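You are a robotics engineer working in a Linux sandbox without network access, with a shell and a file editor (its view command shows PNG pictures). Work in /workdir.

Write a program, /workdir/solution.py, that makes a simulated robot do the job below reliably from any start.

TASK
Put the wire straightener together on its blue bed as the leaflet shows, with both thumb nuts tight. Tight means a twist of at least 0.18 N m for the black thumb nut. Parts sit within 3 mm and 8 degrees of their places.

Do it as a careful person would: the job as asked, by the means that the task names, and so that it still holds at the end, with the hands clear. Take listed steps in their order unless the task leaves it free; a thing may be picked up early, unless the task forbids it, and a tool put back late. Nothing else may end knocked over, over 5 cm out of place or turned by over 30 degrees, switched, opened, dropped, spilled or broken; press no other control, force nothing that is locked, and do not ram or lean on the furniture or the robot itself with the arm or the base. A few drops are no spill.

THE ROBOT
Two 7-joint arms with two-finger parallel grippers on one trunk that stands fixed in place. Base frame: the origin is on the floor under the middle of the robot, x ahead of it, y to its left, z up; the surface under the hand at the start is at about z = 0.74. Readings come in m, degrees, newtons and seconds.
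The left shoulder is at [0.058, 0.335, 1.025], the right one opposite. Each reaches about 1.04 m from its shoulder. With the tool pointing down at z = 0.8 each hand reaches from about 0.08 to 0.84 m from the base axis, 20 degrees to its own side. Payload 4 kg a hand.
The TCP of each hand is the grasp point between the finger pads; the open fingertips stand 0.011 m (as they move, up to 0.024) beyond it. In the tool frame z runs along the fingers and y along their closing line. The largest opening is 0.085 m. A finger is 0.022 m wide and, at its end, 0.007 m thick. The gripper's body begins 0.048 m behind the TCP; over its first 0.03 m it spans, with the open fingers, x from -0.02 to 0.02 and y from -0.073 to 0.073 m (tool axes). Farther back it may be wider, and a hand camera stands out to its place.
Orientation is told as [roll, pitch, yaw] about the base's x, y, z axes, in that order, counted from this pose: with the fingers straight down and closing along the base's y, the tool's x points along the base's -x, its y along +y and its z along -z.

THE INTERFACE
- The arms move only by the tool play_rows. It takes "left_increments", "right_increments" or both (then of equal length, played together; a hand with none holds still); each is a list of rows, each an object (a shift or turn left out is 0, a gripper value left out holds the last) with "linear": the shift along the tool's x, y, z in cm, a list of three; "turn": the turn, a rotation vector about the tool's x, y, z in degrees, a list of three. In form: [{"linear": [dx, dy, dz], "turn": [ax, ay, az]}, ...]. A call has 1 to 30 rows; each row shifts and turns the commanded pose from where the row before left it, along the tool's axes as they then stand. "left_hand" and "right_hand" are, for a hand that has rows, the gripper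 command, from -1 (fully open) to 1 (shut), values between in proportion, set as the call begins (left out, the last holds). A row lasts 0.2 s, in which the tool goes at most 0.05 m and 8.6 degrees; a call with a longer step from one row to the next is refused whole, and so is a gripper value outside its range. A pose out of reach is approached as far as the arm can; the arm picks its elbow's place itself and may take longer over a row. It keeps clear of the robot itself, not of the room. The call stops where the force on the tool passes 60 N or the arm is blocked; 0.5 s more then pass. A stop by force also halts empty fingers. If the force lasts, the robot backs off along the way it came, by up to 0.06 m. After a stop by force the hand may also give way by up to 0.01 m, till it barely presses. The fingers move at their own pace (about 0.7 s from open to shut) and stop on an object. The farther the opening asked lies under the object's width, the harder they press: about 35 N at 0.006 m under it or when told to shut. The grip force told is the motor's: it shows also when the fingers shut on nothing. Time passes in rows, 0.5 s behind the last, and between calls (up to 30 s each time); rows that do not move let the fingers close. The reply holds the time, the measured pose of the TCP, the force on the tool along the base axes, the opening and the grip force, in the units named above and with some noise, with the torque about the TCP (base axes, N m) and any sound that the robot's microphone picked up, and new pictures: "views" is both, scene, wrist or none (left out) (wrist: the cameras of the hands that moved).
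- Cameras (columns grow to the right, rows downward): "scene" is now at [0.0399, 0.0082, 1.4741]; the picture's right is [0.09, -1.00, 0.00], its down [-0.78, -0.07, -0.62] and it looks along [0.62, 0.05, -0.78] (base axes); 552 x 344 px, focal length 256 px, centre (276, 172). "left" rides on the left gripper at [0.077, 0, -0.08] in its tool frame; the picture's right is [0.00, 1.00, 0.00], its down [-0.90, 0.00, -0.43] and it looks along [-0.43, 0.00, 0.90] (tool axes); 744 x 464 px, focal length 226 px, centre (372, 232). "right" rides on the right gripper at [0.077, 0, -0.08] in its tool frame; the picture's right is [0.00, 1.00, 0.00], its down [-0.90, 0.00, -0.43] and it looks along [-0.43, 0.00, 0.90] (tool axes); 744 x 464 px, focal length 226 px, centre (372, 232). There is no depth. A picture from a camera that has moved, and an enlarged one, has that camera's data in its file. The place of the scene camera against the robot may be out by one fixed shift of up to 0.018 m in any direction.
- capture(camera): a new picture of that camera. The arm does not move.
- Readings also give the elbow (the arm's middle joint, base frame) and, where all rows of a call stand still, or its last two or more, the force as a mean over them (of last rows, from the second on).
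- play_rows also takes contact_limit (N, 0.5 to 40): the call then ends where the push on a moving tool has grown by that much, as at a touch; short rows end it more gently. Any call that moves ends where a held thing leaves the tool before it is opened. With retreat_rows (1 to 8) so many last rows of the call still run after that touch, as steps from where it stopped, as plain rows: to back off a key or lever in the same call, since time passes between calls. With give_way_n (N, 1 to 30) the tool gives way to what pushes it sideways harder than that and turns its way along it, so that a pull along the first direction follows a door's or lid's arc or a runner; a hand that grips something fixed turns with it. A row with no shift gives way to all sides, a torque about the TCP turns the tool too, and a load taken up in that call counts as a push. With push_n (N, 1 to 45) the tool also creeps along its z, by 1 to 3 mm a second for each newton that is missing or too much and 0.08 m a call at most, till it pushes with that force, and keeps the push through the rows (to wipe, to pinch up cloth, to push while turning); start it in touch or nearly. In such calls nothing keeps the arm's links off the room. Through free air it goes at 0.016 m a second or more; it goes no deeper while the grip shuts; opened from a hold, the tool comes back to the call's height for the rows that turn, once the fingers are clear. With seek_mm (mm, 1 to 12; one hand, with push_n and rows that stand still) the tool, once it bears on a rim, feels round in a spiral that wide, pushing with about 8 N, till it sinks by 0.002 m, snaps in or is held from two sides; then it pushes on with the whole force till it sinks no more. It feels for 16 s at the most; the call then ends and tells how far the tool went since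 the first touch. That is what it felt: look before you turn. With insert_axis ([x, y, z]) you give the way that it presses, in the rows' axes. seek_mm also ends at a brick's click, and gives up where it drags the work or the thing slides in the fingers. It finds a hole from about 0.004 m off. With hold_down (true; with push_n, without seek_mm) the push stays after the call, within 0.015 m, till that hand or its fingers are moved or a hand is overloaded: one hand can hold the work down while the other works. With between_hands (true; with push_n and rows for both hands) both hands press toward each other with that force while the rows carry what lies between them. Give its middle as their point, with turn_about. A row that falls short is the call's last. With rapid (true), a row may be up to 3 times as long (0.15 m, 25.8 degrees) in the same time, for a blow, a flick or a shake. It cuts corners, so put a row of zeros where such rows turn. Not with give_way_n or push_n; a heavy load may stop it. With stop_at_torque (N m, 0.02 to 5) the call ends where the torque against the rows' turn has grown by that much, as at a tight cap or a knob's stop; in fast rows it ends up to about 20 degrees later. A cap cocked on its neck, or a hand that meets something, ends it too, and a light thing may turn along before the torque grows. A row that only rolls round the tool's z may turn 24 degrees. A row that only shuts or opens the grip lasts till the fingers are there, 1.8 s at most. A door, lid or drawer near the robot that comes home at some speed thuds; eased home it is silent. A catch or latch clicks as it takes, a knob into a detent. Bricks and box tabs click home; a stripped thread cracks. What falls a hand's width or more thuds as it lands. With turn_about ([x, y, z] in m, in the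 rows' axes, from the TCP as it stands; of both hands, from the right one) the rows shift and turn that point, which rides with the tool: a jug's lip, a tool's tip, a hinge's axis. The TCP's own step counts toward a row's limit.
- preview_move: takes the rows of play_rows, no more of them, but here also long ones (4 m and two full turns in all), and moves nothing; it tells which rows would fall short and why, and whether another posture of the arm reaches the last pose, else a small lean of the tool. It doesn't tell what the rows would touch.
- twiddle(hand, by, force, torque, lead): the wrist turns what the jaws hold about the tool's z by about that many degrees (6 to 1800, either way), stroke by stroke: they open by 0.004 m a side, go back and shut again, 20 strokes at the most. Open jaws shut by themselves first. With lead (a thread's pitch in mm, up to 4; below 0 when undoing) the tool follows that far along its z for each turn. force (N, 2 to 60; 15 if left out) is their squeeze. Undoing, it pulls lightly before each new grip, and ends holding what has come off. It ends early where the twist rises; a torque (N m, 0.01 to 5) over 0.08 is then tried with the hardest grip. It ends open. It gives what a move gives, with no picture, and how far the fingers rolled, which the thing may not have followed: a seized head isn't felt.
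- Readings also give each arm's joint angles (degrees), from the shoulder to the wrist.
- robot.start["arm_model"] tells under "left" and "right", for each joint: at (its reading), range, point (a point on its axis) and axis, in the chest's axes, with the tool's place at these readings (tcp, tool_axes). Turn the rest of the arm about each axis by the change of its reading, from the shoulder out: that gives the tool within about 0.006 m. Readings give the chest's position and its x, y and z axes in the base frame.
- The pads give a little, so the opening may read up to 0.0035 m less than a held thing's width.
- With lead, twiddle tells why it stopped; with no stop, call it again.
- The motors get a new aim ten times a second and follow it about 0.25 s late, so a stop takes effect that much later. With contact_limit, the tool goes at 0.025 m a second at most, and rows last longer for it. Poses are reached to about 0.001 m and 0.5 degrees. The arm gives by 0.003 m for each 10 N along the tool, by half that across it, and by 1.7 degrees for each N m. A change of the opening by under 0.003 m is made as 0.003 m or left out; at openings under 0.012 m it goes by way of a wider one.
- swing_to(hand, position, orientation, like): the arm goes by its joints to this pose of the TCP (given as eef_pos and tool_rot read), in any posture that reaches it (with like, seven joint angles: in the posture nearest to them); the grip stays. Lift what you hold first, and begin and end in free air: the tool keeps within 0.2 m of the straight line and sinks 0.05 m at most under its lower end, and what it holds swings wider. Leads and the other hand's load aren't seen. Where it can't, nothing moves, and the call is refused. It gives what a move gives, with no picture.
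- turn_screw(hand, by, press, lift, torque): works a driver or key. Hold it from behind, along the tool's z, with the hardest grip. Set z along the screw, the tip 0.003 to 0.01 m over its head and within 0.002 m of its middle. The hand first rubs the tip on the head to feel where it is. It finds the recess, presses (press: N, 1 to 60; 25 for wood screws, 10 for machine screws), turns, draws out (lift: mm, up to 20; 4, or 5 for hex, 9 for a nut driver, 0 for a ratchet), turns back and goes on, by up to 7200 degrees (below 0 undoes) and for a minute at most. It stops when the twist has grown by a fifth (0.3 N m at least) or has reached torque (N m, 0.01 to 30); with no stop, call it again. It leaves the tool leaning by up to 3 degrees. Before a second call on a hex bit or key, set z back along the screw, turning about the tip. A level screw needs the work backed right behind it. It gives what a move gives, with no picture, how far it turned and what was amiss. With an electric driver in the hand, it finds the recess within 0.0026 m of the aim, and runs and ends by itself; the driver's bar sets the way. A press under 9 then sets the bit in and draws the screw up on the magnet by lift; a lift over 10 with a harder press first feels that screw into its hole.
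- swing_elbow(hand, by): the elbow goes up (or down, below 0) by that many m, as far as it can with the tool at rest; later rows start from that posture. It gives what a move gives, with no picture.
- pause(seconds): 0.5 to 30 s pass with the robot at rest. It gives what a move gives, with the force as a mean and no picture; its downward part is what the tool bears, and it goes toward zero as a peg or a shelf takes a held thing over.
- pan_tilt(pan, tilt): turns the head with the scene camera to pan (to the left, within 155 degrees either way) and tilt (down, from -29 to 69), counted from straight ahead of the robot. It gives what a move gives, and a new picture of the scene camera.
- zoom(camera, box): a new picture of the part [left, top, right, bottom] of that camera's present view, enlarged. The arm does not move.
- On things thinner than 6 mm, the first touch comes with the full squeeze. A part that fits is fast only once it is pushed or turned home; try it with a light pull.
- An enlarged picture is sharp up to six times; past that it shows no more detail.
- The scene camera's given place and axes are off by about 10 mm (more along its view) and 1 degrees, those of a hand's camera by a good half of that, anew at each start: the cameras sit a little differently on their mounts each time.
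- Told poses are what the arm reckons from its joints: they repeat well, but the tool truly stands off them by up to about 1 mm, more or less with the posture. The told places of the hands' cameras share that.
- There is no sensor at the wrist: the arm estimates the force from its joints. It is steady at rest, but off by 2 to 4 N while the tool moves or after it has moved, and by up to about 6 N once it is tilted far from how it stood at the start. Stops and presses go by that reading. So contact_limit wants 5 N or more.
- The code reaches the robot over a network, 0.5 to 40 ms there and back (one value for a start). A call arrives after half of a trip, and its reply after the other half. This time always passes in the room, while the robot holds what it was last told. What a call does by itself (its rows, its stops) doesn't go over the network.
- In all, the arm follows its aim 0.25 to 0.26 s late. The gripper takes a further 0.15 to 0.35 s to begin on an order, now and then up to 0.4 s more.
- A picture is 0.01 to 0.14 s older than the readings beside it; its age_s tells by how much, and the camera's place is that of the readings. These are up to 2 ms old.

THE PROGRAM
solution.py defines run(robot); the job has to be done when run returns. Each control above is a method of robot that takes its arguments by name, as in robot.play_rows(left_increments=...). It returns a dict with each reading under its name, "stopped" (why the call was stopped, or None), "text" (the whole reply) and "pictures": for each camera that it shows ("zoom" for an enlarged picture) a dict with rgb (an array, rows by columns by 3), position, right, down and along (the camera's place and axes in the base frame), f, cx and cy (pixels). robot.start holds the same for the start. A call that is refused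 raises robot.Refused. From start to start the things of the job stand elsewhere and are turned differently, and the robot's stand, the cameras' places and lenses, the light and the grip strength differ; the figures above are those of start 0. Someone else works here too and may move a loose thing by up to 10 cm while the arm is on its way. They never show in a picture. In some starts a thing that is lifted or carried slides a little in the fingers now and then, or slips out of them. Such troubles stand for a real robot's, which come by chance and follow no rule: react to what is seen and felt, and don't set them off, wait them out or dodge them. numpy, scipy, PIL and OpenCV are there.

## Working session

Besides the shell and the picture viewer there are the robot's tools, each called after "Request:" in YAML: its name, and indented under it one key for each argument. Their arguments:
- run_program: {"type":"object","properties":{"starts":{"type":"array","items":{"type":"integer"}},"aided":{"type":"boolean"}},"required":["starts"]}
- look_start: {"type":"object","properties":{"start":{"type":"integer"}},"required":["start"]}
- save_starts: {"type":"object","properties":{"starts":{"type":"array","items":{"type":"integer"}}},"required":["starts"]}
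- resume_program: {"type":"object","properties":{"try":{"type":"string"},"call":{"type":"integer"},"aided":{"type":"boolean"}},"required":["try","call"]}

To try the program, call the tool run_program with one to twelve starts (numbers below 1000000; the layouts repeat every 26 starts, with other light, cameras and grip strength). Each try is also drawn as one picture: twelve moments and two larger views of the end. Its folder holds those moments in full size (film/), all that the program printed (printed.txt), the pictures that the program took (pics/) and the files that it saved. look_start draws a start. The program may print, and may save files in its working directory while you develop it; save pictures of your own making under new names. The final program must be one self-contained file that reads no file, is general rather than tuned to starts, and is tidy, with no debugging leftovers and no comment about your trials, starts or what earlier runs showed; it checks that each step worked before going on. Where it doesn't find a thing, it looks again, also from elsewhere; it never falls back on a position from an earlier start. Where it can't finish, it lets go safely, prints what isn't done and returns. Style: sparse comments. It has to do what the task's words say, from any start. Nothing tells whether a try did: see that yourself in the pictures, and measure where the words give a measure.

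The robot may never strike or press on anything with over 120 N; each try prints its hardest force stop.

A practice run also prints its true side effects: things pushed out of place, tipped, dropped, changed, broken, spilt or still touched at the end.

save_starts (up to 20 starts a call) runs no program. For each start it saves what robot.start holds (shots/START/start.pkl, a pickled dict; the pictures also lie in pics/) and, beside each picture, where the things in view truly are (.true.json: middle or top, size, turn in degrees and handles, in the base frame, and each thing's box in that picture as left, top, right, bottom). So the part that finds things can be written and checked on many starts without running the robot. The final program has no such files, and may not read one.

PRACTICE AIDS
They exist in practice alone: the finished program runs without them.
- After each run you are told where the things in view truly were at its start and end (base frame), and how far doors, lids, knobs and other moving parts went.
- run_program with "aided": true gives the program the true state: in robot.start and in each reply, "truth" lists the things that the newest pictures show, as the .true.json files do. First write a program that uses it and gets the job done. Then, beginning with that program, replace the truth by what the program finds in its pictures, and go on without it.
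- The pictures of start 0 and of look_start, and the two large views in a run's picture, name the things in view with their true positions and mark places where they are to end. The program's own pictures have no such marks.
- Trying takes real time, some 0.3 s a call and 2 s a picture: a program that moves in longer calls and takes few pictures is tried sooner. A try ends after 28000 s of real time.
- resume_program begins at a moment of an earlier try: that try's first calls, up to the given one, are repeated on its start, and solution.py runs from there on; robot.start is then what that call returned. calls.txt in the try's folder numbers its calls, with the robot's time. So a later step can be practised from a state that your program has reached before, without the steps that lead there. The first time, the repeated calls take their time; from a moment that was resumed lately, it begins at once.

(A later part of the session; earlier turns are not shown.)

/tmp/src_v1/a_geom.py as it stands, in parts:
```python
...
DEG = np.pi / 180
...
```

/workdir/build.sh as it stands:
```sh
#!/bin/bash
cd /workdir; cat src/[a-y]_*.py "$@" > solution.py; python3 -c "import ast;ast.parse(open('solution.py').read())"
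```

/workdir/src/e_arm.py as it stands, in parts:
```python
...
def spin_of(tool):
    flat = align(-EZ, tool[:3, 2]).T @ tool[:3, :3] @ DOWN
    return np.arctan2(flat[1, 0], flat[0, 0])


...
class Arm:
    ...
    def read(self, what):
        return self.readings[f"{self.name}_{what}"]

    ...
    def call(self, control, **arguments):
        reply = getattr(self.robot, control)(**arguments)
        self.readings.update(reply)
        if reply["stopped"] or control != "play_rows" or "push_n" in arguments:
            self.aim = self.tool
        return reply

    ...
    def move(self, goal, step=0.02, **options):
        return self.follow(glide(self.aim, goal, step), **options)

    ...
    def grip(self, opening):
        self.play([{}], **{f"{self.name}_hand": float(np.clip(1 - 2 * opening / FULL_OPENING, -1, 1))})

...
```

```bash
cd /workdir && cat src/i_job.py
```

```text
# ---------------------------------------------------------------- the job

# Each seat on the bed, in the leaflet's order, and how far above it the part first meets its pin or walls (mm).
Step = collections.namedtuple("Step", "kind place entry")
STEPS = [
    *(Step("block", (-22.6, y, 0), 5) for y in (-25, 25)),
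    Step("bar", (-45.2, 0, 0), 10),
    *(Step("spacer", (x, y, 0), 26) for x, y in PINS),
    *(Step("roller", (x, y, 10), 16) for x, y in PINS),
    *(Step("roller", (-16.4, y, 10), 16) for y in (-25, 25)),
    *(Step("guide", (0, y, 0), 9) for y in (-110, 110)),
    Step("plate", (0, 0, POST_TOP), 16),
    *(Step("nut", (x, y, 37.5), 5) for x, y in POSTS),
]
PLATE_TOP, THREAD_PITCH, TIGHTENING = POST_TOP + 6, 1.0, 0.3
SIX_WAYS = (EZ, -EZ, EX, -EX, EY, -EY)


class Load:
    """A part in the fingers, with its pose in the tool frame."""

    def __init__(self, hold, thing, held):
        self.arm, self.width, self.gap, self.thing, self.held = hold.arm, hold.width, hold.gap, thing, held

    @property
    def present(self):
        return self.arm.holds(self.width)

    def tool_for(self, at):
        return at @ inv(self.held)

    def measure(self, shot, others):
        """Finds how the part sits between the fingers; tells whether it could be made out."""
        thing, axes, expected = self.thing, shot.tool[:3, :3], shot.tool @ self.held
        thing.at = expected
        score = refine(thing, [shot], (1.5, 0.5, 1.2, 2, 3, 2), others, axes=axes)
        if score < 0.45 or np.linalg.norm(thing.centre - apply(expected, thing.shape.middle)) > 2 * MM:
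            pinch, tries = apply(shot.tool, EZ * (finger_tip(self.width) - 4) * MM), [(score + 0.03, thing.at)]
            for sink, swing in itertools.product((0, 2, 4, 7, 10), (0, -8, 8, -18, 18, -30, 30)):
                thing.at = shifted(about(expected, pinch, rot(axes[:, 1] * swing * DEG)), -EZ * sink * MM)
                tries.append((refine(thing, [shot], (1.5, 0.5, 3, 2, 8, 2), others, axes=axes), thing.at))
            log("  SLID?", score, best_of(tries)[0])
            score, thing.at = best_of(tries)
        log("  in hand", round(score, 2), (thing.centre - apply(expected, thing.shape.middle)) @ axes / MM, rotvec(thing.at @ inv(expected)) @ axes / DEG)
        if score > 0.3:
            self.held = inv(shot.tool) @ thing.at
        return score > 0.3


class Job(Scout):
    def __init__(self, robot):
        super().__init__(robot)
        self.load, self.tight = None, set()

    def seat(self, step):
        return self.bed.at @ pose(np.array(step.place) * MM)

    def candidates(self, step):
        """The loose parts for a seat: first any that lies on the bed, then those on the seat's side."""
        for attempt in range(3):
            parts = sorted((thing for thing in self.loose if thing.kind == step.kind), key=lambda thing: thing.centre[1])
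            if parts:
                rank = sum(other.kind == step.kind and other not in self.seats
                           and self.seat(other)[1, 3] < self.seat(step)[1, 3] for other in STEPS)
                return sorted(parts, key=lambda thing: (not self.on_bed(thing), abs(parts.index(thing) - rank)))
            if attempt == 1:
                self.loose = []
            if attempt < 2:
                self.search(self.bed.centre)
        raise Trouble(f"no {step.kind} is to be found")

    def read_hole(self, guide):
        """Looks at a guide's drilled face, to tell which end is its top."""
        shots = []
        while abs(guide.certainty) < 0.2 and len(shots) < 2 and (arm := self.face(guide.centre, 0.18, telling(shots, guide))):
            shots.append(arm.snap(around(guide.centre, 0.04)))
            if not self.refit(guide, shots[-1]):
                return self.search(guide.centre)
        guide.certainty = max(guide.certainty, 0.2)

    def take(self, thing, hold):
        """Picks a part up, unless things turn out not to be as thought."""
        arm, way, grip = hold.arm, approach(hold.tool), inv(thing.at) @ hold.tool
        if not self.go(arm, shifted(hold.tool, -0.05 * way), tolerance=0.02):
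            return
        arm.grip(hold.width + 26)
        if not self.refit(thing, arm.snap(around(thing.centre, thing.shape.radius + 0.015))):
            return self.search(thing.centre)
        if thing.kind == "guide" and thing.certainty < 0.2:
            return self.read_hole(thing)
        tools = thing.at @ symmetries(thing.kind) @ grip
        tool = tools[turn_between(tools, hold.tool).argmin()]
        (gap,), _ = room_for(tool[None], hold.width, self.terrain(thing), 0.5)
        log("  shift", (tool - hold.tool)[:3, 3] / MM, turn_between(tool, hold.tool) / DEG, "gap", gap)
        if not gap or turn_between(tool, hold.tool) > 8 * DEG or arm.strain(tool[None])[0] == np.inf:
            return

        arm.grip(hold.width + 2 * gap)
        fingers = apply(tool, gripper_skin(hold.width)[0])
        above = shifted(tool, -way * np.clip(thing.hull[:, 2].max() - fingers[:, 2].min() + 3 * MM, 5 * MM, 0.04))
        if arm.move(above, 0.01, contact_limit=10):
            arm.move(tool, 0.004, contact_limit=10)
        self.loose.remove(thing)
        miss = (inv(arm.tool) @ tool)[:3, 3]
        if np.linalg.norm(miss) < 2.5 * MM:
            arm.grip(0)
            log("  shut", miss / MM, arm.opening, hold.width, arm.read("contact_force"), arm.read("grasp_force"))
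            if arm.holds(hold.width):
                self.load = Load(hold._replace(gap=gap), thing, shifted(inv(grip), miss * (1, 0, 1)))
                return
            arm.grip(hold.width + 2 * gap)
        log("  MISSED", miss / MM, arm.readings["stopped"])
        arm.move(shifted(tool, -0.05 * way))
        self.search(thing.centre)

    def carry(self, at):
        """Brings the held part to a pose; tells whether it got there."""
        load = self.load
        points = apply(load.held, np.vstack([load.thing.shape.hull, load.thing.shape.points]))
        return self.go(load.arm, load.tool_for(at), points) and load.present

    def let_go(self):
        load, self.load = self.load, None
        load.arm.grip(load.width + 2 * load.gap)
        load.arm.move(shifted(load.arm.aim, -0.045 * approach(load.arm.aim)), 0.012)

    def lose(self):
        """Looks for the part that has slipped from the fingers."""
        arm, self.load = self.load.arm, None
        log("  LOST", arm.tool[:3, 3] / MM)
        arm.grip(30)
        self.search(arm.tool[:3, 3])

    def free_places(self):
        """Poses on free spots in which the held part can be set down, the best first."""
        load, kind = self.load, self.load.thing.kind
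        ups = SIX_WAYS[:2] if kind == "plate" else SIX_WAYS
        rests = np.array([at for spot in self.free_spots(kind) for at in lying(kind, ups, spot)])
        lifts = np.repeat([0, 3, 6, 12], len(rests))
        places = np.tile(rests, (4, 1, 1))
        places[:, 2, 3] += lifts * MM
        tools = places @ inv(load.held)
        cost = load.arm.strain(tools) + lifts + (angle(tools[:, :3, 2], -EZ) / (30 * DEG)) ** 2
        cost += 0.2 * turn_between(tools, load.arm.tool) + 3 * np.linalg.norm((tools - load.arm.tool)[:, :3, 3], axis=1)
        some = np.isfinite(cost)
        cost[some] += np.minimum(room_for(tools[some], load.width, self.terrain())[1], 50)
        return places[cost.argsort()]

    def set_down(self, at=None):
        """Puts the held part down on the board or the table, and looks how it came to lie."""
        load, arm, thing = self.load, self.load.arm, self.load.thing
        for attempt in range(4):
            if not load.present:
                return self.lose()
            if attempt or at is None:
                at = self.free_places()[attempt]
            if self.carry(shifted(at, 0.012 * EZ)):
                load.measure(arm.snap(around(at[:3, 3], thing.shape.radius + 0.02)), self.things)
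                if room_for(load.tool_for(at)[None], load.width, self.terrain(), -1)[0][0]:
                    break
        arm.move(shifted(load.tool_for(at), -0.5 * MM * EZ), 0.002, contact_limit=6)
        log("  down", (arm.tool @ load.held - at)[:3, 3] / MM, arm.readings["stopped"] and arm.readings["stopped"][:30])
        self.let_go()
        thing.at, thing.tumbled = at, False
        self.loose.append(thing)
        if not self.refit(thing, arm.snap(around(thing.centre, thing.shape.radius + 0.02))):
            self.search(thing.centre)

    def track_bed(self, shot, others=()):
        """Corrects the bed's pose from a close picture; tells whether the bed is there."""
        bed, others = Thing("bed", self.bed.at), [*self.fitted, *others]
        EdgeMap(shot, bed.centre, 0.8 * MM, 4 * MM).slide(bed, others)
        score = refine(bed, [shot], (2, 2, 1.2, 0.15, 0.15, 0.6), others)
        log("  bed", round(score, 2), (bed.at - self.bed.at)[:3, 3] / MM, rotvec(bed.at) / DEG)
        if score > 0.3:
            self.move_bed(bed.at)
        return score > 0.3

    def lower(self, goal, entry):
        """Lets the held part down to a tool pose, feeling for the way in if it catches; tells whether it's in."""
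        def short():
            return (arm.tool - goal)[2, 3] / MM

        arm = self.load.arm
        arm.move(shifted(goal, EZ * (entry + 3) * MM))
        arm.move(shifted(goal, -EZ * (3 if self.load.thing.kind == "nut" else 1) * MM), 0.003, contact_limit=8)
        log("  short", (arm.tool - goal)[:3, 3] / MM, arm.read("contact_force"), "gap", self.load.gap, arm.readings["stopped"] and arm.readings["stopped"][:30])
        if 2.5 < short() < entry + 3 and self.load.present:
            arm.play([{}] * 3, push_n=10, seek_mm=2.5, insert_axis=(-arm.tool[2, :3]).tolist())
            log("  SEEK", (arm.tool - goal)[:3, 3] / MM, arm.read("contact_force"), arm.readings["stopped"])
        return short() < max(2.5, entry - 10)

    def insert(self, step, move):
        """Brings the held part to its seat; tells whether it left the fingers there."""
        load, arm, thing = self.load, self.load.arm, self.load.thing
        play = 1.4 * MM * (step.kind == "block")  # a block goes in behind its stop and is then pushed up to it
        place = shifted(inv(self.bed.at) @ move.at, -EX * play)
        entry = step.entry + step.place[2] - (apply(place, thing.shape.middle) - thing.shape.middle)[2] / MM
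        for _ in range(4):
            if not self.carry(shifted(self.bed.at @ place, EZ * (entry + 7) * MM)):
                break
            shot = arm.snap(around(self.seat(step)[:3, 3] + EZ * step.entry * MM, thing.shape.radius + 0.03))
            measured = load.measure(shot, self.things)
            if not self.track_bed(shot, [thing]):
                self.set_down()
                self.find_bed(arm)
                return False
            goal = load.tool_for(self.bed.at @ place)
            (gap,), _ = room_for(goal[None], load.width, self.terrain(), -0.5)
            if not (measured and gap and arm.strain(goal[None])[0] < np.inf):
                log("  NO ROOM", measured, gap)
                break
            load.gap = gap
            if self.lower(goal, entry) or not load.present:
                if play:
                    arm.move(shifted(arm.aim, self.bed.at[:3, 0] * 1.5 * play))
                self.let_go()
                return True
            log("  BLOCKED")
        self.set_down()
        return False

    def seated(self, step, arm, height=None):
        """Looks whether a part sits the right way round on its seat, from up to three sides, and takes note of it."""
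        thing, shots, found = Thing(step.kind, self.seat(step)), [], False
        self.seats.pop(step, None)
        while arm and len(shots) < 3:
            shots.append(arm.snap(around(thing.centre, thing.shape.radius + 0.03)))
            thing.at = self.seat(step)
            self.track_bed(shots[-1], [thing])
            thing.at = self.seat(step)
            score = refine(thing, shots[-1:], (1, 1, 1.5 if step.kind == "nut" else 0.3, 1, 1, 2), self.things, (1.2, 0.7, 0.4))
            off = (inv(self.seat(step)) @ thing.at)[:3, 3] / MM
            if score > 0.35 and np.linalg.norm(off[:2]) < 2:
                found = True
                thing.certainty += evidence(thing, shots[-1:], self.things)
            log("  seated", round(score, 2), round(thing.certainty, 2), off, rotvec(inv(self.seat(step)) @ thing.at) / DEG)
            if found and abs(thing.certainty) > 0.15:
                break
            arm = self.face(thing.centre, 0.18, telling(shots, thing))
        if found and thing.certainty > -0.15:
            self.seats[step] = thing
        return step in self.seats

    def choose(self, step, failures):
        """The next part to move for a seat, and its move."""
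        for thing in self.candidates(step):
            move = plan(self.arms, thing, self.seat(step), self.terrain(thing), self.free_spots(step.kind), 0.7 * failures)
            log(step.kind, step.place, "t", self.arms[0].readings["time"], "at", thing.centre / MM // 1, move.pick.arm.name, "cost", move.cost, move.final, "lean", angle(move.pick.tool[:3, 2], -EZ) // DEG, angle(move.put.tool[:3, 2], -EZ) // DEG)
            if move.cost < np.inf:
                return thing, move
        return thing, None

    def fit(self, step):
        for attempt in range(16):
            thing, move = self.choose(step, max(attempt - 2, 0))
            if not move:
                self.loose.remove(thing)
                self.study(thing.centre, thing.shape.radius)
                continue
            self.take(thing, move.pick)
            if self.load and not move.final:
                self.set_down(move.at)
            elif self.load and self.insert(step, move):
                if self.seated(step, move.put.arm):
                    return
                self.search(self.seat(step)[:3, 3])
        raise Trouble(f"a {step.kind} could not be fitted")

    def nut_height(self, step, arm):
        """Measures from the side how far a nut stands above the plate (mm), or gives None."""
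        nut = self.seats.pop(step)
        shot = arm.snap(around(nut.centre, 0.05))
        self.track_bed(shot, [nut])
        tries = []
        for height in range(0, 10):
            trial = Thing("nut", self.bed.at @ pose(np.array([*step.place[:2], PLATE_TOP + height]) * MM))
            tries.append((refine(trial, [shot], (0.15, 0.15, 1, 0.3, 0.3, 1), self.things, (1, 0.6, 0.4)), trial))
        score, trial = best_of(tries)
        self.seats[step] = trial if score > 0.3 else nut
        height = (inv(self.bed.at) @ trial.at)[2, 3] / MM - PLATE_TOP
        log("  nut height", score, height)
        return height if score > 0.3 else None

    def tighten(self, step):
        """Screws a nut down till the twist has twice risen to the mark and the nut is seen to sit on the plate."""
        def tools():
            stud = apply(self.bed.at, np.array([*step.place[:2], 0]) * MM)
            spot = (*stud[:2], self.seats[step].at[2, 3] + (7 + finger_tip(26)) * MM)
            return np.array([pose(spot, aimed(rot(EY * -lean * DEG) @ -EZ, spin * DEG))
                             for lean in (0, 3, 6) for spin in range(0, 360, 10)])

        costs = np.array([arm.strain(tools()) + (arm.posture(tools())[2] / (90 * DEG)) ** 2 for arm in self.arms])
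        costs += (angle(tools()[:, :3, 2], -EZ) / DEG) ** 2
        side, choice = np.unravel_index(costs.argmin(), costs.shape)
        arm, rises = self.arms[side], 0
        log("tighten", arm.name, costs.min(), arm.readings["time"])
        for _ in range(10):
            self.go(arm, shifted(tools()[choice], 0.02 * EZ))
            arm.grip(40)
            height = self.nut_height(step, arm)
            if rises >= 2 and height is not None and height < 1.5:
                return self.tight.add(step)
            if not arm.move(tools()[choice], 0.004, contact_limit=10):
                log("  NOT THERE", (arm.tool - tools()[choice])[:3, 3] / MM)
                continue
            if rises >= 2:
                log("  UNDO")
                arm.call("twiddle", hand=arm.name, by=-360, lead=-THREAD_PITCH, force=40)
                rises = 0
            else:
                reply = arm.call("twiddle", hand=arm.name, by=1800, lead=THREAD_PITCH, torque=TIGHTENING)
                log("  twiddle", reply["stopped"], reply["fingers rolled"], reply["strokes"], (arm.tool - tools()[choice])[:3, 3] / MM, arm.read("contact_force"), arm.roll / DEG, reply.get("heard"), reply["time"])
                rises = rises + 1 if "twist" in (reply["stopped"] or "") else 0
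            arm.grip(40)
            arm.move(shifted(arm.aim, 0.02 * EZ))
        raise Trouble("a nut could not be tightened")

    def assemble(self):
        self.survey()
        log("survey", self.arms[0].readings["time"], {kind: self.missing(kind) for kind in COUNTS if self.missing(kind)})
        for step in STEPS:
            self.fit(step)
            if step.kind == "nut":
                self.tighten(step)

    def withdraw(self):
        if self.load:
            self.set_down()
        for arm in self.arms:
            self.park(arm)


def run(robot):
    job = Job(robot)
    try:
        job.assemble()
    except (Trouble, robot.Refused) as trouble:
        print("Stopped:", trouble)
        print("Not fitted:", ", ".join(step.kind for step in STEPS if step not in job.seats) or "none")
        print("Nuts not tight:", len(POSTS) - len(job.tight))
    job.withdraw()
    log("END", job.arms[0].readings["time"])
```

```bash
cd /workdir && cat dev/t_torque.py; cat dev/t_seek.py; ls runs/020_start12 runs/017_start0; cat runs/020_start12/log.txt | cut -c1-300 | head -40; sed -n 385,420p runs/017_start0/calls.txt | cut -c1-200
```

```text
def run(robot):
    R = dict(robot.start)
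    arm = Arm.__new__(Arm); arm.robot, arm.name, arm.readings = robot, "right", R; arm.aim = arm.tool
    def nut():
        r = robot.capture(camera="right")
        return [(t["centre"][2], t["yaw"]) for t in r["truth"] if "nut" in t["name"] and t["centre"][2] > 0.8]
    def rep(tag, r):
        print(tag, round(spin_of(arm.tool) / DEG, 1), arm.read("wrist_torque")[2], arm.opening, arm.read("grasp_force"), (r["stopped"] or "")[:17], r.get("heard"), nut())
    def turn(step, n, **o):
        return arm.call("play_rows", right_increments=[{"turn": [0, 0, step]}] * n, **o)
    rep("open", R)
    home = arm.tool
    for limit in (0.14, 0.18, 0.22, 0.26, 0.3, 0.35):
        arm.grip(0); rep("undo", turn(-3, 20)); arm.grip(40); arm.grip(0)
        turn(1, 4)
        rep(f"  tight {limit}", turn(2, 30, stop_at_torque=limit))
        arm.grip(40); arm.aim = arm.tool; arm.move(home)
    for k in range(3):
        arm.grip(0); rep("slip", turn(3, 30)); arm.grip(40); arm.aim = arm.tool; arm.move(home)
    r = arm.call("twiddle", hand="right", by=500, torque=1.0, force=60); rep("twiddle", r); print(r["stopped"], r["fingers rolled"], r["strokes"])


def run(robot):
    import pickle
    print(list(robot.start))
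    R = dict(robot.start)
    arm = Arm.__new__(Arm); arm.robot, arm.name, arm.readings = robot, "left", R
    top = arm.tool
    def rep(tag):
        print(tag, np.round((arm.tool - top)[:3, 3] / MM, 2), np.round(rotvec(arm.tool @ inv(top)) / DEG, 2), arm.read("contact_force"), round(R["time"], 1), R["stopped"], arm.opening, R.get("sound"))
    for off in ((0, 0, 0), (1.2, 0, 0), (0, -1.2, 0), (-1.5, 1.0, 0)):
        for mode in ("limit20", "seek", "push"):
            start = shifted(top, np.array(off) * MM)
            arm.settle(start); rep(f"== {off} {mode}")
            if mode == "limit20":
                arm.move(shifted(start, -12 * MM * EZ), 0.002, contact_limit=20); rep("  l20")
            elif mode == "seek":
                arm.move(shifted(start, -12 * MM * EZ), 0.003, contact_limit=8); rep("  l8")
                if R["stopped"]:
                    arm.call("play_rows", left_increments=[{}] * 3, push_n=10, seek_mm=2, insert_axis=list(-arm.tool[2, :3])); rep("  seek"); print(R["text"][:420])
            else:
                arm.move(shifted(start, -12 * MM * EZ), 0.003, contact_limit=8, give_way_n=2); rep("  gw")
            up = arm.tool; up[2, 3] = top[2, 3]
            arm.move(up, 0.005); rep("  up")
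runs/017_start0:
calls.txt
film
film.png
log.txt
pics
printed.txt
solution.py

runs/020_start12:
calls.txt
film
film.png
pics
printed.txt
solution.py
385 1207.2 s twiddle
386 1207.9 s play_rows
387 1208.9 s play_rows
388 1212.1 s play_rows
389 1212.9 s play_rows
390 1212.9 s zoom
391 1215.5 s play_rows
392 1227.7 s twiddle
393 1228.5 s play_rows
394 1229.5 s play_rows
395 1231.0 s play_rows
396 1231.7 s play_rows
397 1231.7 s zoom
398 1252.3 s play_rows
399 1253.5 s play_rows
400 1253.5 s zoom
401 1255.5 s play_rows
402 1258.0 s play_rows
403 1259.6 s play_rows
404 1260.7 s play_rows
405 1267.6 s play_rows
406 1269.0 s play_rows
407 1272.4 s play_rows
408 1273.9 s play_rows
409 1274.0 s capture
410 1274.5 s zoom
411 1278.3 s zoom
412 1284.5 s zoom
413 1289.9 s zoom
414 1317.5 s play_rows
415 1322.3 s play_rows
416 1323.5 s play_rows
417 1323.5 s zoom
418 1325.2 s play_rows
419 1327.1 s play_rows
420 1328.5 s play_rowscat: runs/020_start12/log.txt: No such file or directory
```

```bash
cd /workdir && cut -c1-220 runs/017_start0/log.txt | tail -n 150
```

```text
  seated 0.78 1.0 [0.04, 0.32, -0.17] [0.34, -0.1, -0.01]
roller (17, 50, 10) t 607.3 at [659.0, 432.0, 764.0] left cost 0.22 True lean 0.0 0.0
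refit roller 0.78 2.0
  shift [-0.01, 0.6, -0.0] 0.28 gap 6.0
  shut [0.5, 0.32, -0.16] 32.0 32 [-2.0, -1.1, -0.7] 34.6
  in hand 0.84 [0.21, -0.28, -0.41] [0.15, -0.33, -0.0]
  bed 0.85 [-0.36, 0.04, 0.16] [-0.13, 0.09, -0.07]
  short [0.16, -0.04, -0.02] [0.5, -0.2, 1.6] gap 2.3 None
  bed 0.87 [0.21, -0.08, 0.03] [-0.17, 0.1, -0.1]
  seated 0.78 1.0 [-0.29, 0.22, -0.15] [0.5, -0.24, -0.0]
roller (-16.4, -25, 10) t 639.2 at [695.0, 330.0, 763.0] left cost 0.23 True lean 0.0 0.0
refit roller 0.81 2.0
  shift [-0.27, 0.44, 0.03] 0.12 gap 6.0
  shut [0.01, 0.05, -0.06] 31.6 32 [-3.0, -1.2, -0.2] 34.7
  GO left stopped in row 5 (left hand): the held thing left the tool; the commanded pose is now the measured one [95.77, 308.51, -14.42] 13.0 [-0.1, 55.2, -7.7, 61.3, 7.0, 64.1, -20.2]
  LOST [683.9, 293.7, 818.8]
  spot [696.0, 337.0, 764.0] roller 0.65 1.0
  spot [597.0, 21.0, 792.0] block 0.09 0.33
  spot [607.0, 47.0, 806.0] block 0.04 0.15
roller (-16.4, -25, 10) t 668.3 at [695.0, 337.0, 763.0] left cost 0.23 True lean 0.0 0.0
refit roller 0.82 2.0
  shift [-0.14, 0.1, 0.03] 0.06 gap 6.0
  shut [-0.35, 0.35, -0.25] 31.6 32 [-2.1, -0.7, 1.1] 34.4
  in hand 0.89 [0.32, -0.31, 0.62] [0.22, -0.58, 0.0]
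  bed 0.85 [-0.34, 0.07, -0.25] [-0.12, 0.07, -0.05]
  short [-1.16, -0.38, 16.23] [-2.0, 0.1, -0.4] gap 6.0 stopped in row 4 (left hand): 
  SEEK [1.44, 0.52, -0.47] [-3.8, 2.9, 5.7] None
  bed 0.86 [0.25, 0.19, 0.01] [-0.07, 0.07, -0.06]
  seated 0.88 1.0 [0.31, 0.28, 0.21] [0.04, 0.29, -0.0]
roller (-16.4, 25, 10) t 734.2 at [723.0, 383.0, 764.0] left cost 1.25 True lean 0.0 0.0
refit roller 0.8 2.0
  shift [0.04, 0.43, 0.03] 0.06 gap 6.0
  shut [0.66, -0.08, -0.06] 30.8 32 [-3.6, 0.8, 0.2] 35.0
  GO left stopped in row 13 (left hand): the held thing left the tool; the commanded pose is now the measured one [64.89, 161.29, -14.18] 47.74 [1.3, 54.4, -24.1, 67.4, 22.1, 62.5, 36.2]
  LOST [648.8, 197.8, 819.7]
  spot [633.0, -89.0, 782.0] nut 0.03 0.38
  spot [664.0, 227.0, 764.0] roller 0.62 1.0
  spot [595.0, 22.0, 806.0] block 0.06 -0.0
  spot [648.0, -55.0, 782.0] nut 0.03 0.12
  spot [611.0, -5.0, 806.0] None 0.0 None
roller (-16.4, 25, 10) t 763.3 at [664.0, 226.0, 763.0] left cost 1.25 True lean 0.0 0.0
refit roller 0.79 2.0
  shift [-0.1, 0.4, 0.02] 0.28 gap 6.0
  shut [0.5, -0.66, -0.17] 31.3 32 [-2.4, 0.7, -0.5] 34.9
  in hand 0.88 [-0.38, -0.27, 0.05] [0.16, -0.43, 0.0]
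  bed 0.83 [-0.26, -0.03, 0.04] [-0.09, 0.02, -0.08]
  short [-0.55, 0.31, -0.1] [-2.0, 0.3, 0.3] gap 2.3 None
  bed 0.84 [-0.14, -0.25, -0.16] [-0.08, 0.02, -0.08]
  seated 0.7 1.0 [-1.16, 0.12, 0.15] [0.14, 2.88, -0.01]
guide (0, -110, 0) t 812.2 at [532.0, -155.0, 771.0] right cost 0.05 True lean 0.0 0.0
refit guide 0.58 0.11
refit guide 0.5 0.45
guide (0, -110, 0) t 840.3 at [533.0, -156.0, 771.0] right cost 0.05 True lean 0.0 0.0
refit guide 0.59 0.45
  shift [0.54, 1.54, 0.03] 1.22 gap 6.0
  shut [-0.36, 0.54, -0.43] 12.1 12 [1.2, -0.8, 1.5] 34.9
  in hand 0.84 [-0.95, -0.56, -0.36] [-1.22, 1.19, -0.61]
  bed 0.86 [2.5, -0.36, 1.24] [-0.14, -0.18, 0.04]
  short [0.95, 0.26, 7.83] [1.0, -0.5, 2.1] gap 6.0 stopped in row 5 (right hand):
  SEEK [-2.25, 1.26, -1.07] [0.1, -3.0, 1.5] stopped in row 3 (right hand): it sank and bears again, or is held from two sides; the commanded pose is now the measured one
  bed 0.84 [-0.11, 0.0, 0.38] [-0.13, -0.29, 0.07]
  seated 0.79 0.0 [0.27, 0.45, 0.27] [0.12, -0.29, -0.17]
  bed 0.9 [-0.4, -0.15, -0.44] [-0.03, -0.06, 0.08]
  seated 0.84 0.52 [0.16, 0.05, 0.05] [-0.99, -0.62, 0.68]
guide (0, 110, 0) t 872.5 at [523.0, -59.0, 771.0] right cost 16.92 False lean 51.0 39.0
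refit guide 0.52 0.24
  shift [40.6, -27.41, -35.71] 179.99 gap 0.0
guide (0, 110, 0) t 907.4 at [528.0, -60.0, 771.0] left cost 0.26 True lean 0.0 0.0
  GO left None [3.0, -0.85, 0.14] 0.65 [28.8, 53.2, -23.7, 64.7, 20.6, 66.4, -16.4]
refit guide 0.58 0.57
  shift [-5.26, 1.68, 0.03] 0.17 gap 6.0
  shut [0.01, -0.03, 0.31] 20.1 20 [0.1, 1.8, -0.4] 34.4
  SLID? 0.9 0.93
  in hand 0.93 [1.59, -0.33, -1.84] [-0.01, -1.71, 0.04]
  bed 0.88 [-1.88, 0.71, -0.87] [-0.08, 0.06, -0.08]
  short [0.2, -0.38, 1.34] [-1.4, -0.7, 3.5] gap 6.0 None
  bed 0.88 [0.2, -0.19, 0.18] [-0.11, 0.08, -0.12]
  seated 0.83 0.32 [-0.6, -0.0, 0.31] [0.41, 0.59, 0.53]
plate (0, 0, 26.5) t 937.6 at [700.0, -281.0, 774.0] right cost 0.39 True lean 0.0 0.0
refit plate 0.87 2.0
  shift [0.59, 0.2, -0.37] 0.01 gap 6.0
  shut [0.21, -0.04, -0.23] 55.9 56 [1.6, -0.6, 0.5] 34.1
  in hand 0.91 [0.09, -0.7, 0.34] [-0.24, -0.01, 0.07]
  bed 0.9 [1.86, -0.15, 0.72] [-0.14, 0.06, 0.15]
  short [0.67, 0.49, 16.15] [1.2, -1.4, 1.5] gap 6.0 stopped in row 4 (right hand):
  SEEK [-0.53, -1.01, 0.25] [1.9, -1.0, -0.3] stopped in row 3 (right hand): it sank and bears again, or is held from two sides; the commanded pose is now the measured one
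  bed 0.86 [-0.11, -0.38, 0.11] [-0.16, -0.01, 0.12]
  seated 0.93 1.0 [0.76, -0.69, 0.34] [0.13, -0.22, -0.0]
nut (-17, -81, 37.5) t 970.4 at [558.0, -402.0, 765.0] right cost 0.18 True lean 0.0 0.0
refit nut 0.81 1.2
  shift [0.03, 1.67, 0.04] 3.81 gap 6.0
  shut [0.17, 0.75, -0.97] 25.2 26 [1.2, -1.2, 1.0] 34.9
  in hand 0.88 [-1.24, -0.7, 1.09] [0.3, -0.64, -0.01]
  bed 0.85 [0.03, 0.41, -0.75] [-0.14, -0.03, 0.1]
  short [-0.23, 0.1, 4.77] [1.4, -0.5, 1.0] gap 6.0 stopped in row 4 (right hand):
  SEEK [-1.23, 1.8, -0.33] [-0.8, -5.4, 10.1] None
  bed 0.79 [0.04, -0.04, -0.37] [-0.2, -0.02, 0.05]
  seated 0.85 0.62 [-0.29, 0.12, 1.13] [0.79, 0.44, -0.0]
tighten right 0.0 1018.6
  bed 0.87 [-0.31, 0.03, 0.91] [-0.2, -0.02, 0.18]
  nut height 0.87 5.88
  twiddle None 930.0 6 [-1.0, 0.03, -1.89] [1.8, -2.2, 0.9] -164.6 None 1090.1
  bed 0.86 [0.05, 0.16, 0.31] [-0.19, -0.02, 0.19]
  nut height 0.86 3.36
  twiddle None 930.0 6 [-0.77, -0.12, -3.16] [1.3, -1.7, 1.6] -163.5 None 1165.3
  bed 0.89 [0.22, 0.25, -0.21] [-0.18, -0.04, 0.14]
  nut height 0.86 0.89
  twiddle the twist at the wrist rose to the torque asked for 300.0 4 [-1.12, -0.28, -0.55] [1.5, -0.7, 0.9] -51.1 None 1207.2
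  bed 0.87 [-0.41, -0.24, 0.16] [-0.16, -0.05, 0.16]
  nut height 0.85 -0.04
  twiddle the twist at the wrist rose to the torque asked for 0.0 2 [-0.14, 0.67, 0.15] [0.9, -1.2, 0.3] 17.5 None 1227.7
  bed 0.87 [0.03, -0.24, -0.14] [-0.13, -0.07, 0.15]
  nut height 0.83 -0.01
nut (17, 81, 37.5) t 1231.7 at [810.0, -335.0, 747.0] right cost 19.9 False lean 39.0 51.0
refit nut 0.73 0.7
  shift [1.96, -0.35, 0.04] 0.51 gap 6.0
  shut [0.11, 0.55, 0.47] 26.0 26 [-0.9, -0.7, 0.8] 35.4
  GO right stopped in row 30 (right hand): the held thing left the tool; the commanded pose is now the measured one [-0.44, -0.36, 21.72] 0.38 [-3.4, 73.4, -50.8, 75.8, 5.5, 72.7, 116.1]
  LOST [392.6, -10.2, 798.1]
  spot [411.0, -12.0, 746.0] nut 0.82 0.56
  spot [542.0, 79.0, 816.0] guide 0.16 0.0
  spot [659.0, -107.0, 764.0] guide 0.25 0.0
  spot [531.0, -63.0, 832.0] block 0.1 0.03
  spot [530.0, 18.0, 809.0] roller 0.14 1.0
  spot [560.0, 7.0, 816.0] block 0.24 -0.0
nut (17, 81, 37.5) t 1273.9 at [410.0, -12.0, 747.0] left cost 0.19 True lean 0.0 0.0
refit nut 0.76 1.12
  shift [-2.18, 1.03, 0.01] 2.6 gap 6.0
  shut [0.73, 0.71, -0.11] 26.0 26 [-3.7, -0.1, -0.9] 34.8
  in hand 0.84 [0.35, -0.26, 0.56] [0.61, -0.59, 0.0]
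  bed 0.91 [-1.46, 0.16, -0.39] [-0.13, -0.04, -0.13]
  short [0.58, 0.22, -0.42] [-0.4, 0.8, 2.4] gap 6.0 None
  bed 0.91 [-0.21, 0.12, -0.23] [-0.13, 0.0, -0.12]
  seated 0.75 0.43 [0.6, 0.29, -0.06] [0.42, -0.35, 0.0]
tighten left 0.0 1340.7
  bed 0.71 [-0.08, 0.41, -0.63] [-0.13, -0.01, -0.14]
  nut height 0.71 6.08
  twiddle None 890.0 6 [0.5, -0.48, -1.09] [-2.2, 0.2, -1.1] 164.5 None 1411.4
  bed 0.71 [-0.17, -0.12, -0.03] [-0.12, -0.0, -0.13]
  nut height 0.72 3.59
  twiddle None 890.0 6 [0.98, -0.46, -1.78] [-1.6, 0.5, -2.1] 163.9 None 1484.8
  bed 0.73 [-0.18, -0.16, 0.05] [-0.1, -0.02, -0.12]
  nut height 0.73 1.04
  twiddle the twist at the wrist rose to the torque asked for 389.0 5 [0.27, 0.49, 0.48] [-0.9, -1.2, -0.3] 4.7 None 1537.2
  bed 0.73 [0.24, 0.03, -0.01] [-0.09, -0.0, -0.13]
  nut height 0.74 -0.14
  twiddle the twist at the wrist rose to the torque asked for 17.0 2 [0.32, 0.96, 0.37] [-2.2, -0.8, -1.8] 32.5 None 1557.6
  bed 0.74 [0.08, 0.13, -0.13] [-0.08, 0.05, -0.07]
  nut height 0.75 -0.06
END 1566.4
```

```bash
cd /workdir && cat > dev/t_torque2.py <<'EOF'


def run(robot):
    R = dict(robot.start)
    arm = Arm.__new__(Arm); arm.robot, arm.name, arm.readings = robot, "right", R; arm.aim = arm.tool
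    def nut():
        r = robot.capture(camera="right")
        return [(t["centre"][2], t["yaw"]) for t in r["truth"] if "nut" in t["name"] and t["centre"][2] > 0.8]
    def rep(tag, r):
        print(tag, round(spin_of(arm.tool) / DEG, 1), arm.read("wrist_torque")[2], arm.opening, arm.read("grasp_force"), (r["stopped"] or "")[:40], r.get("fingers rolled"), r.get("strokes"), r.get("heard"), nut(), R["time"])
    def turn(step, n, **o):
        return arm.call("play_rows", right_increments=[{"turn": [0, 0, step]}] * n, **o)
    rep("open", R)
    home = arm.tool
    for torque in (0.3, 0.3, 0.4, 0.5, 0.7, 1.0):
        r = arm.call("twiddle", hand="right", by=300, torque=torque, lead=1.0); rep(f"twiddle {torque}", r)
        arm.grip(40); arm.aim = arm.tool; arm.move(home)
    arm.grip(0)
    for k in range(12):
        rep("slow", turn(1, 3))
    arm.grip(40); arm.aim = arm.tool; arm.move(home)
    arm.grip(0)
    for k in range(12):
        rep("back", turn(-1, 3))
    arm.grip(40)
EOF
./build.sh dev/t_torque2.py
```

```text
(no output)
```

Request:
resume_program:
  try: "017_start0"
  call: 391
  aided: true

```text
start 0: the program ran to its end; ended at 1433 s after 78 calls; force stops 0; side effects: none; picture: runs/021_start0/film.png
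truly, at the start (base frame, m): slide block middle [0.488, -0.133, 0.771], turned 35.0 degrees; white wire guide middle [0.533, -0.154, 0.773], turned 31.0 degrees; slide block middle [0.539, 0.257, 0.771], turned -144.0 degrees; white wire guide middle [0.524, -0.058, 0.773], turned -36.0 degrees; brass spacer middle [0.683, 0.225, 0.763], turned 75.0 degrees; brass spacer middle [0.565, 0.43, 0.763], turned -16.0 degrees; brass spacer middle [0.57, 0.383, 0.763], turned 136.0 degrees; grooved roller middle [0.706, 0.129, 0.765], turned -104.0 degrees; grooved roller middle [0.576, 0.335, 0.765], turned 3.0 degrees; grooved roller middle [0.66, 0.433, 0.765], turned 92.0 degrees; grooved roller middle [0.696, 0.331, 0.765], turned 156.0 degrees; grooved roller middle [0.724, 0.384, 0.765], turned -15.0 degrees; red setting bar middle [0.721, 0.033, 0.771], turned -161.0 degrees; yellow keeper plate middle [0.7, -0.28, 0.773], turned -90.0 degrees; black thumb nut middle [0.809, -0.334, 0.748], turned 75.0 degrees; black thumb nut middle [0.558, -0.4, 0.766], turned 163.0 degrees
truly, at the end (base frame, m): slide block middle [0.582, -0.014, 0.788], turned -90.0 degrees; white wire guide middle [0.605, -0.099, 0.79], turned 90.0 degrees; slide block middle [0.582, 0.035, 0.788], turned -91.0 degrees; white wire guide middle [0.605, 0.12, 0.79], turned -90.0 degrees; brass spacer middle [0.622, -0.04, 0.78], turned -173.0 degrees; brass spacer middle [0.622, 0.06, 0.78], turned -22.0 degrees; brass spacer middle [0.622, 0.01, 0.78], turned -156.0 degrees; grooved roller middle [0.622, -0.04, 0.792], turned 151.0 degrees; grooved roller middle [0.622, 0.011, 0.792], turned -27.0 degrees; grooved roller middle [0.622, 0.06, 0.792], turned 77.0 degrees; grooved roller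 middle [0.589, -0.014, 0.792], turned 106.0 degrees; grooved roller middle [0.588, 0.035, 0.792], turned 152.0 degrees; red setting bar middle [0.559, 0.01, 0.788], turned -90.0 degrees; yellow keeper plate middle [0.606, 0.009, 0.804], turned -90.0 degrees; black thumb nut middle [0.809, -0.334, 0.748], turned 75.0 degrees; black thumb nut middle [0.588, -0.071, 0.815], turned 123.0 degrees
open -130.1 -0.12 38.4 0.0  None None None [(0.815, 135.0)] 1215.5
twiddle 0.3 -130.9 -0.12 38.8 0.1 the twist at the wrist rose to the torqu 1.0 2 None [(0.815, 135.0)] 1227.6
twiddle 0.3 -155.1 -0.17 39.300000000000004 0.1 the twist at the wrist rose to the torqu 21.0 2 None [(0.815, 131.0)] 1242.2
twiddle 0.4 168.2 -0.23 38.4 0.1 the twist at the wrist rose to the torqu 220.0 5 None [(0.815, 128.0)] 1284.0
twiddle 0.5 -171.7 -0.23 38.1 0.1 the twist at the wrist rose to the torqu 210.0 5 None [(0.815, 125.0)] 1327.0
twiddle 0.7 109.6 -0.24 38.4 0.2  300.0 5 None [(0.815, 122.0)] 1365.3
twiddle 1.0 110.0 -0.29 38.4 0.1  300.0 3 None [(0.815, 121.0)] 1393.7
slow -132.9 0.01 25.2 35.3  None None None [(0.815, 121.0)] 1400.4
slow -135.7 0.16 25.2 35.1  None None None [(0.815, 121.0)] 1401.6
slow -138.5 0.21 25.7 35.0  None None None [(0.815, 120.0)] 1402.8
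slow -141.5 0.17 25.7 35.1  None None None [(0.815, 120.0)] 1404.0
slow -144.5 0.19 25.7 34.4  None None None [(0.815, 120.0)] 1405.2
slow -147.6 0.08 26.0 35.2  None None None [(0.815, 120.0)] 1406.4
slow -151.0 -0.05 26.0 34.7  None None None [(0.815, 120.0)] 1407.6
slow -153.6 -0.01 26.0 34.4  None None None [(0.815, 119.0)] 1408.8
slow -157.0 -0.08 25.7 35.2  None None None [(0.815, 119.0)] 1410.0
slow -159.8 -0.08 25.7 35.0  None None None [(0.815, 119.0)] 1411.2
slow -162.7 -0.09 25.2 35.0  None None None [(0.815, 119.0)] 1412.4
slow -165.8 0.04 25.2 34.9  None None None [(0.815, 119.0)] 1413.6
back -127.5 -0.5 25.7 34.9  None None None [(0.815, 120.0)] 1418.6
back -124.7 -0.35 26.0 35.4  None None None [(0.815, 120.0)] 1419.8
back -121.3 -0.33 26.0 34.9  None None None [(0.815, 120.0)] 1421.0
back -118.4 -0.43 26.0 34.9  None None None [(0.815, 121.0)] 1422.2
back -115.3 -0.18 26.0 34.9  None None None [(0.815, 121.0)] 1423.4
back -112.4 -0.2 25.7 34.9  None None None [(0.815, 121.0)] 1424.6
back -109.3 -0.24 25.7 35.3  None None None [(0.815, 121.0)] 1425.8
back -106.3 -0.31 25.2 34.3  None None None [(0.815, 121.0)] 1427.0
back -103.4 -0.41 25.2 34.3  None None None [(0.815, 121.0)] 1428.2
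back -100.6 -0.57 25.2 35.0  None None None [(0.815, 122.0)] 1429.4
back -97.8 -0.55 25.7 34.6  None None None [(0.815, 122.0)] 1430.6
back -94.6 -0.44 25.7 34.8  None None None [(0.815, 123.0)] 1431.8
```

```bash
cd /workdir && ./build.sh; for f in runs/01[3-7]*/log.txt; do echo == $f; grep -B4 "LOST" $f | grep -E "LOST|GO|shut|^[a-z]+ \(" | cut -c1-150; grep -c "shut" $f; grep SLID $f | tr '\n' ';'; echo; done
```

```text
== runs/013_start1/log.txt
  LOST
4
  SLID? 0.0 0.03;  SLID? 0.0 0.03;  SLID? 0.0 0.03;  SLID? 0.0 0.03;  SLID? 0.0 0.03;
== runs/013_start7/log.txt
  shut [-0.33, -0.04, 0.1] 31.4 32 [0.6, -0.6, 1.8]
  LOST
  shut [-0.11, 0.36, -0.15] 31.1 32 [-0.3, -0.4, 0.1]
  LOST
45
  SLID? 0.0 0.03;  SLID? 0.0 0.03;  SLID? 0.0 0.03;  SLID? 0.0 0.03;  SLID? 0.0 0.03;  SLID? 0.8 0.83;  SLID? 0.84 0.87;  SLID? 0.85 0.88;  SLID? 0.81 0.84;  SLID? 0.85 0.88;  SLID? 0.83 0.86;  SLID? 0.86 0.89;  SLID? 0.72 0.75;  SLID? 0.43 0.67;
== runs/017_start0/log.txt
  shut [0.26, -0.88, 0.32] 16.0 16 [-2.2, 0.5, 1.3] 34.6
  GO left stopped in row 18 (left hand): the held thing left the tool; the commanded pose is now the measured one [0.43, 0.39, -0.09] 0.24 [31.5, 61.8
  LOST [623.2, -39.7, 835.5]
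  shut [0.01, 0.05, -0.06] 31.6 32 [-3.0, -1.2, -0.2] 34.7
  GO left stopped in row 5 (left hand): the held thing left the tool; the commanded pose is now the measured one [95.77, 308.51, -14.42] 13.0 [-0.1, 5
  LOST [683.9, 293.7, 818.8]
  shut [0.66, -0.08, -0.06] 30.8 32 [-3.6, 0.8, 0.2] 35.0
  GO left stopped in row 13 (left hand): the held thing left the tool; the commanded pose is now the measured one [64.89, 161.29, -14.18] 47.74 [1.3, 
  LOST [648.8, 197.8, 819.7]
  shut [0.11, 0.55, 0.47] 26.0 26 [-0.9, -0.7, 0.8] 35.4
  GO right stopped in row 30 (right hand): the held thing left the tool; the commanded pose is now the measured one [-0.44, -0.36, 21.72] 0.38 [-3.4, 
  LOST [392.6, -10.2, 798.1]
21
  SLID? 0.9 0.93;
== runs/017_start1/log.txt
  shut [0.23, 1.09, -0.1] 20.1 20 [0.8, 1.2, 0.1] 44.0
  GO left None [1.38, -1.63, 8.78] 0.76 [41.7, 70.8, 68.5, 49.2, -62.0, 86.5, 3.4]
  GO left stopped in row 1 (left hand): the held thing left the tool; the commanded pose is now the measured one [1.68, -1.43, 9.18] 0.85 [41.7, 70.7,
  LOST [681.9, 83.2, 827.7]
2

== runs/017_start12/log.txt
  shut [-0.72, 0.6, -0.63] 19.9 20 [0.6, 0.2, 0.1] 26.7
  GO left stopped in row 14 (left hand): the held thing left the tool; the commanded pose is now the measured one [-13.82, 154.52, 6.57] 62.81 [5.2, 4
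  LOST [618.3, 188.8, 823.7]
  shut [-0.15, 0.22, 0.11] 31.9 32 [0.0, 0.8, 1.6] 26.8
  GO left stopped in row 6 (left hand): the held thing left the tool; the commanded pose is now the measured one [-21.03, 149.91, -13.95] 97.14 [7.2, 
  LOST [617.8, 134.1, 818.9]
19

== runs/017_start5/log.txt
20
```

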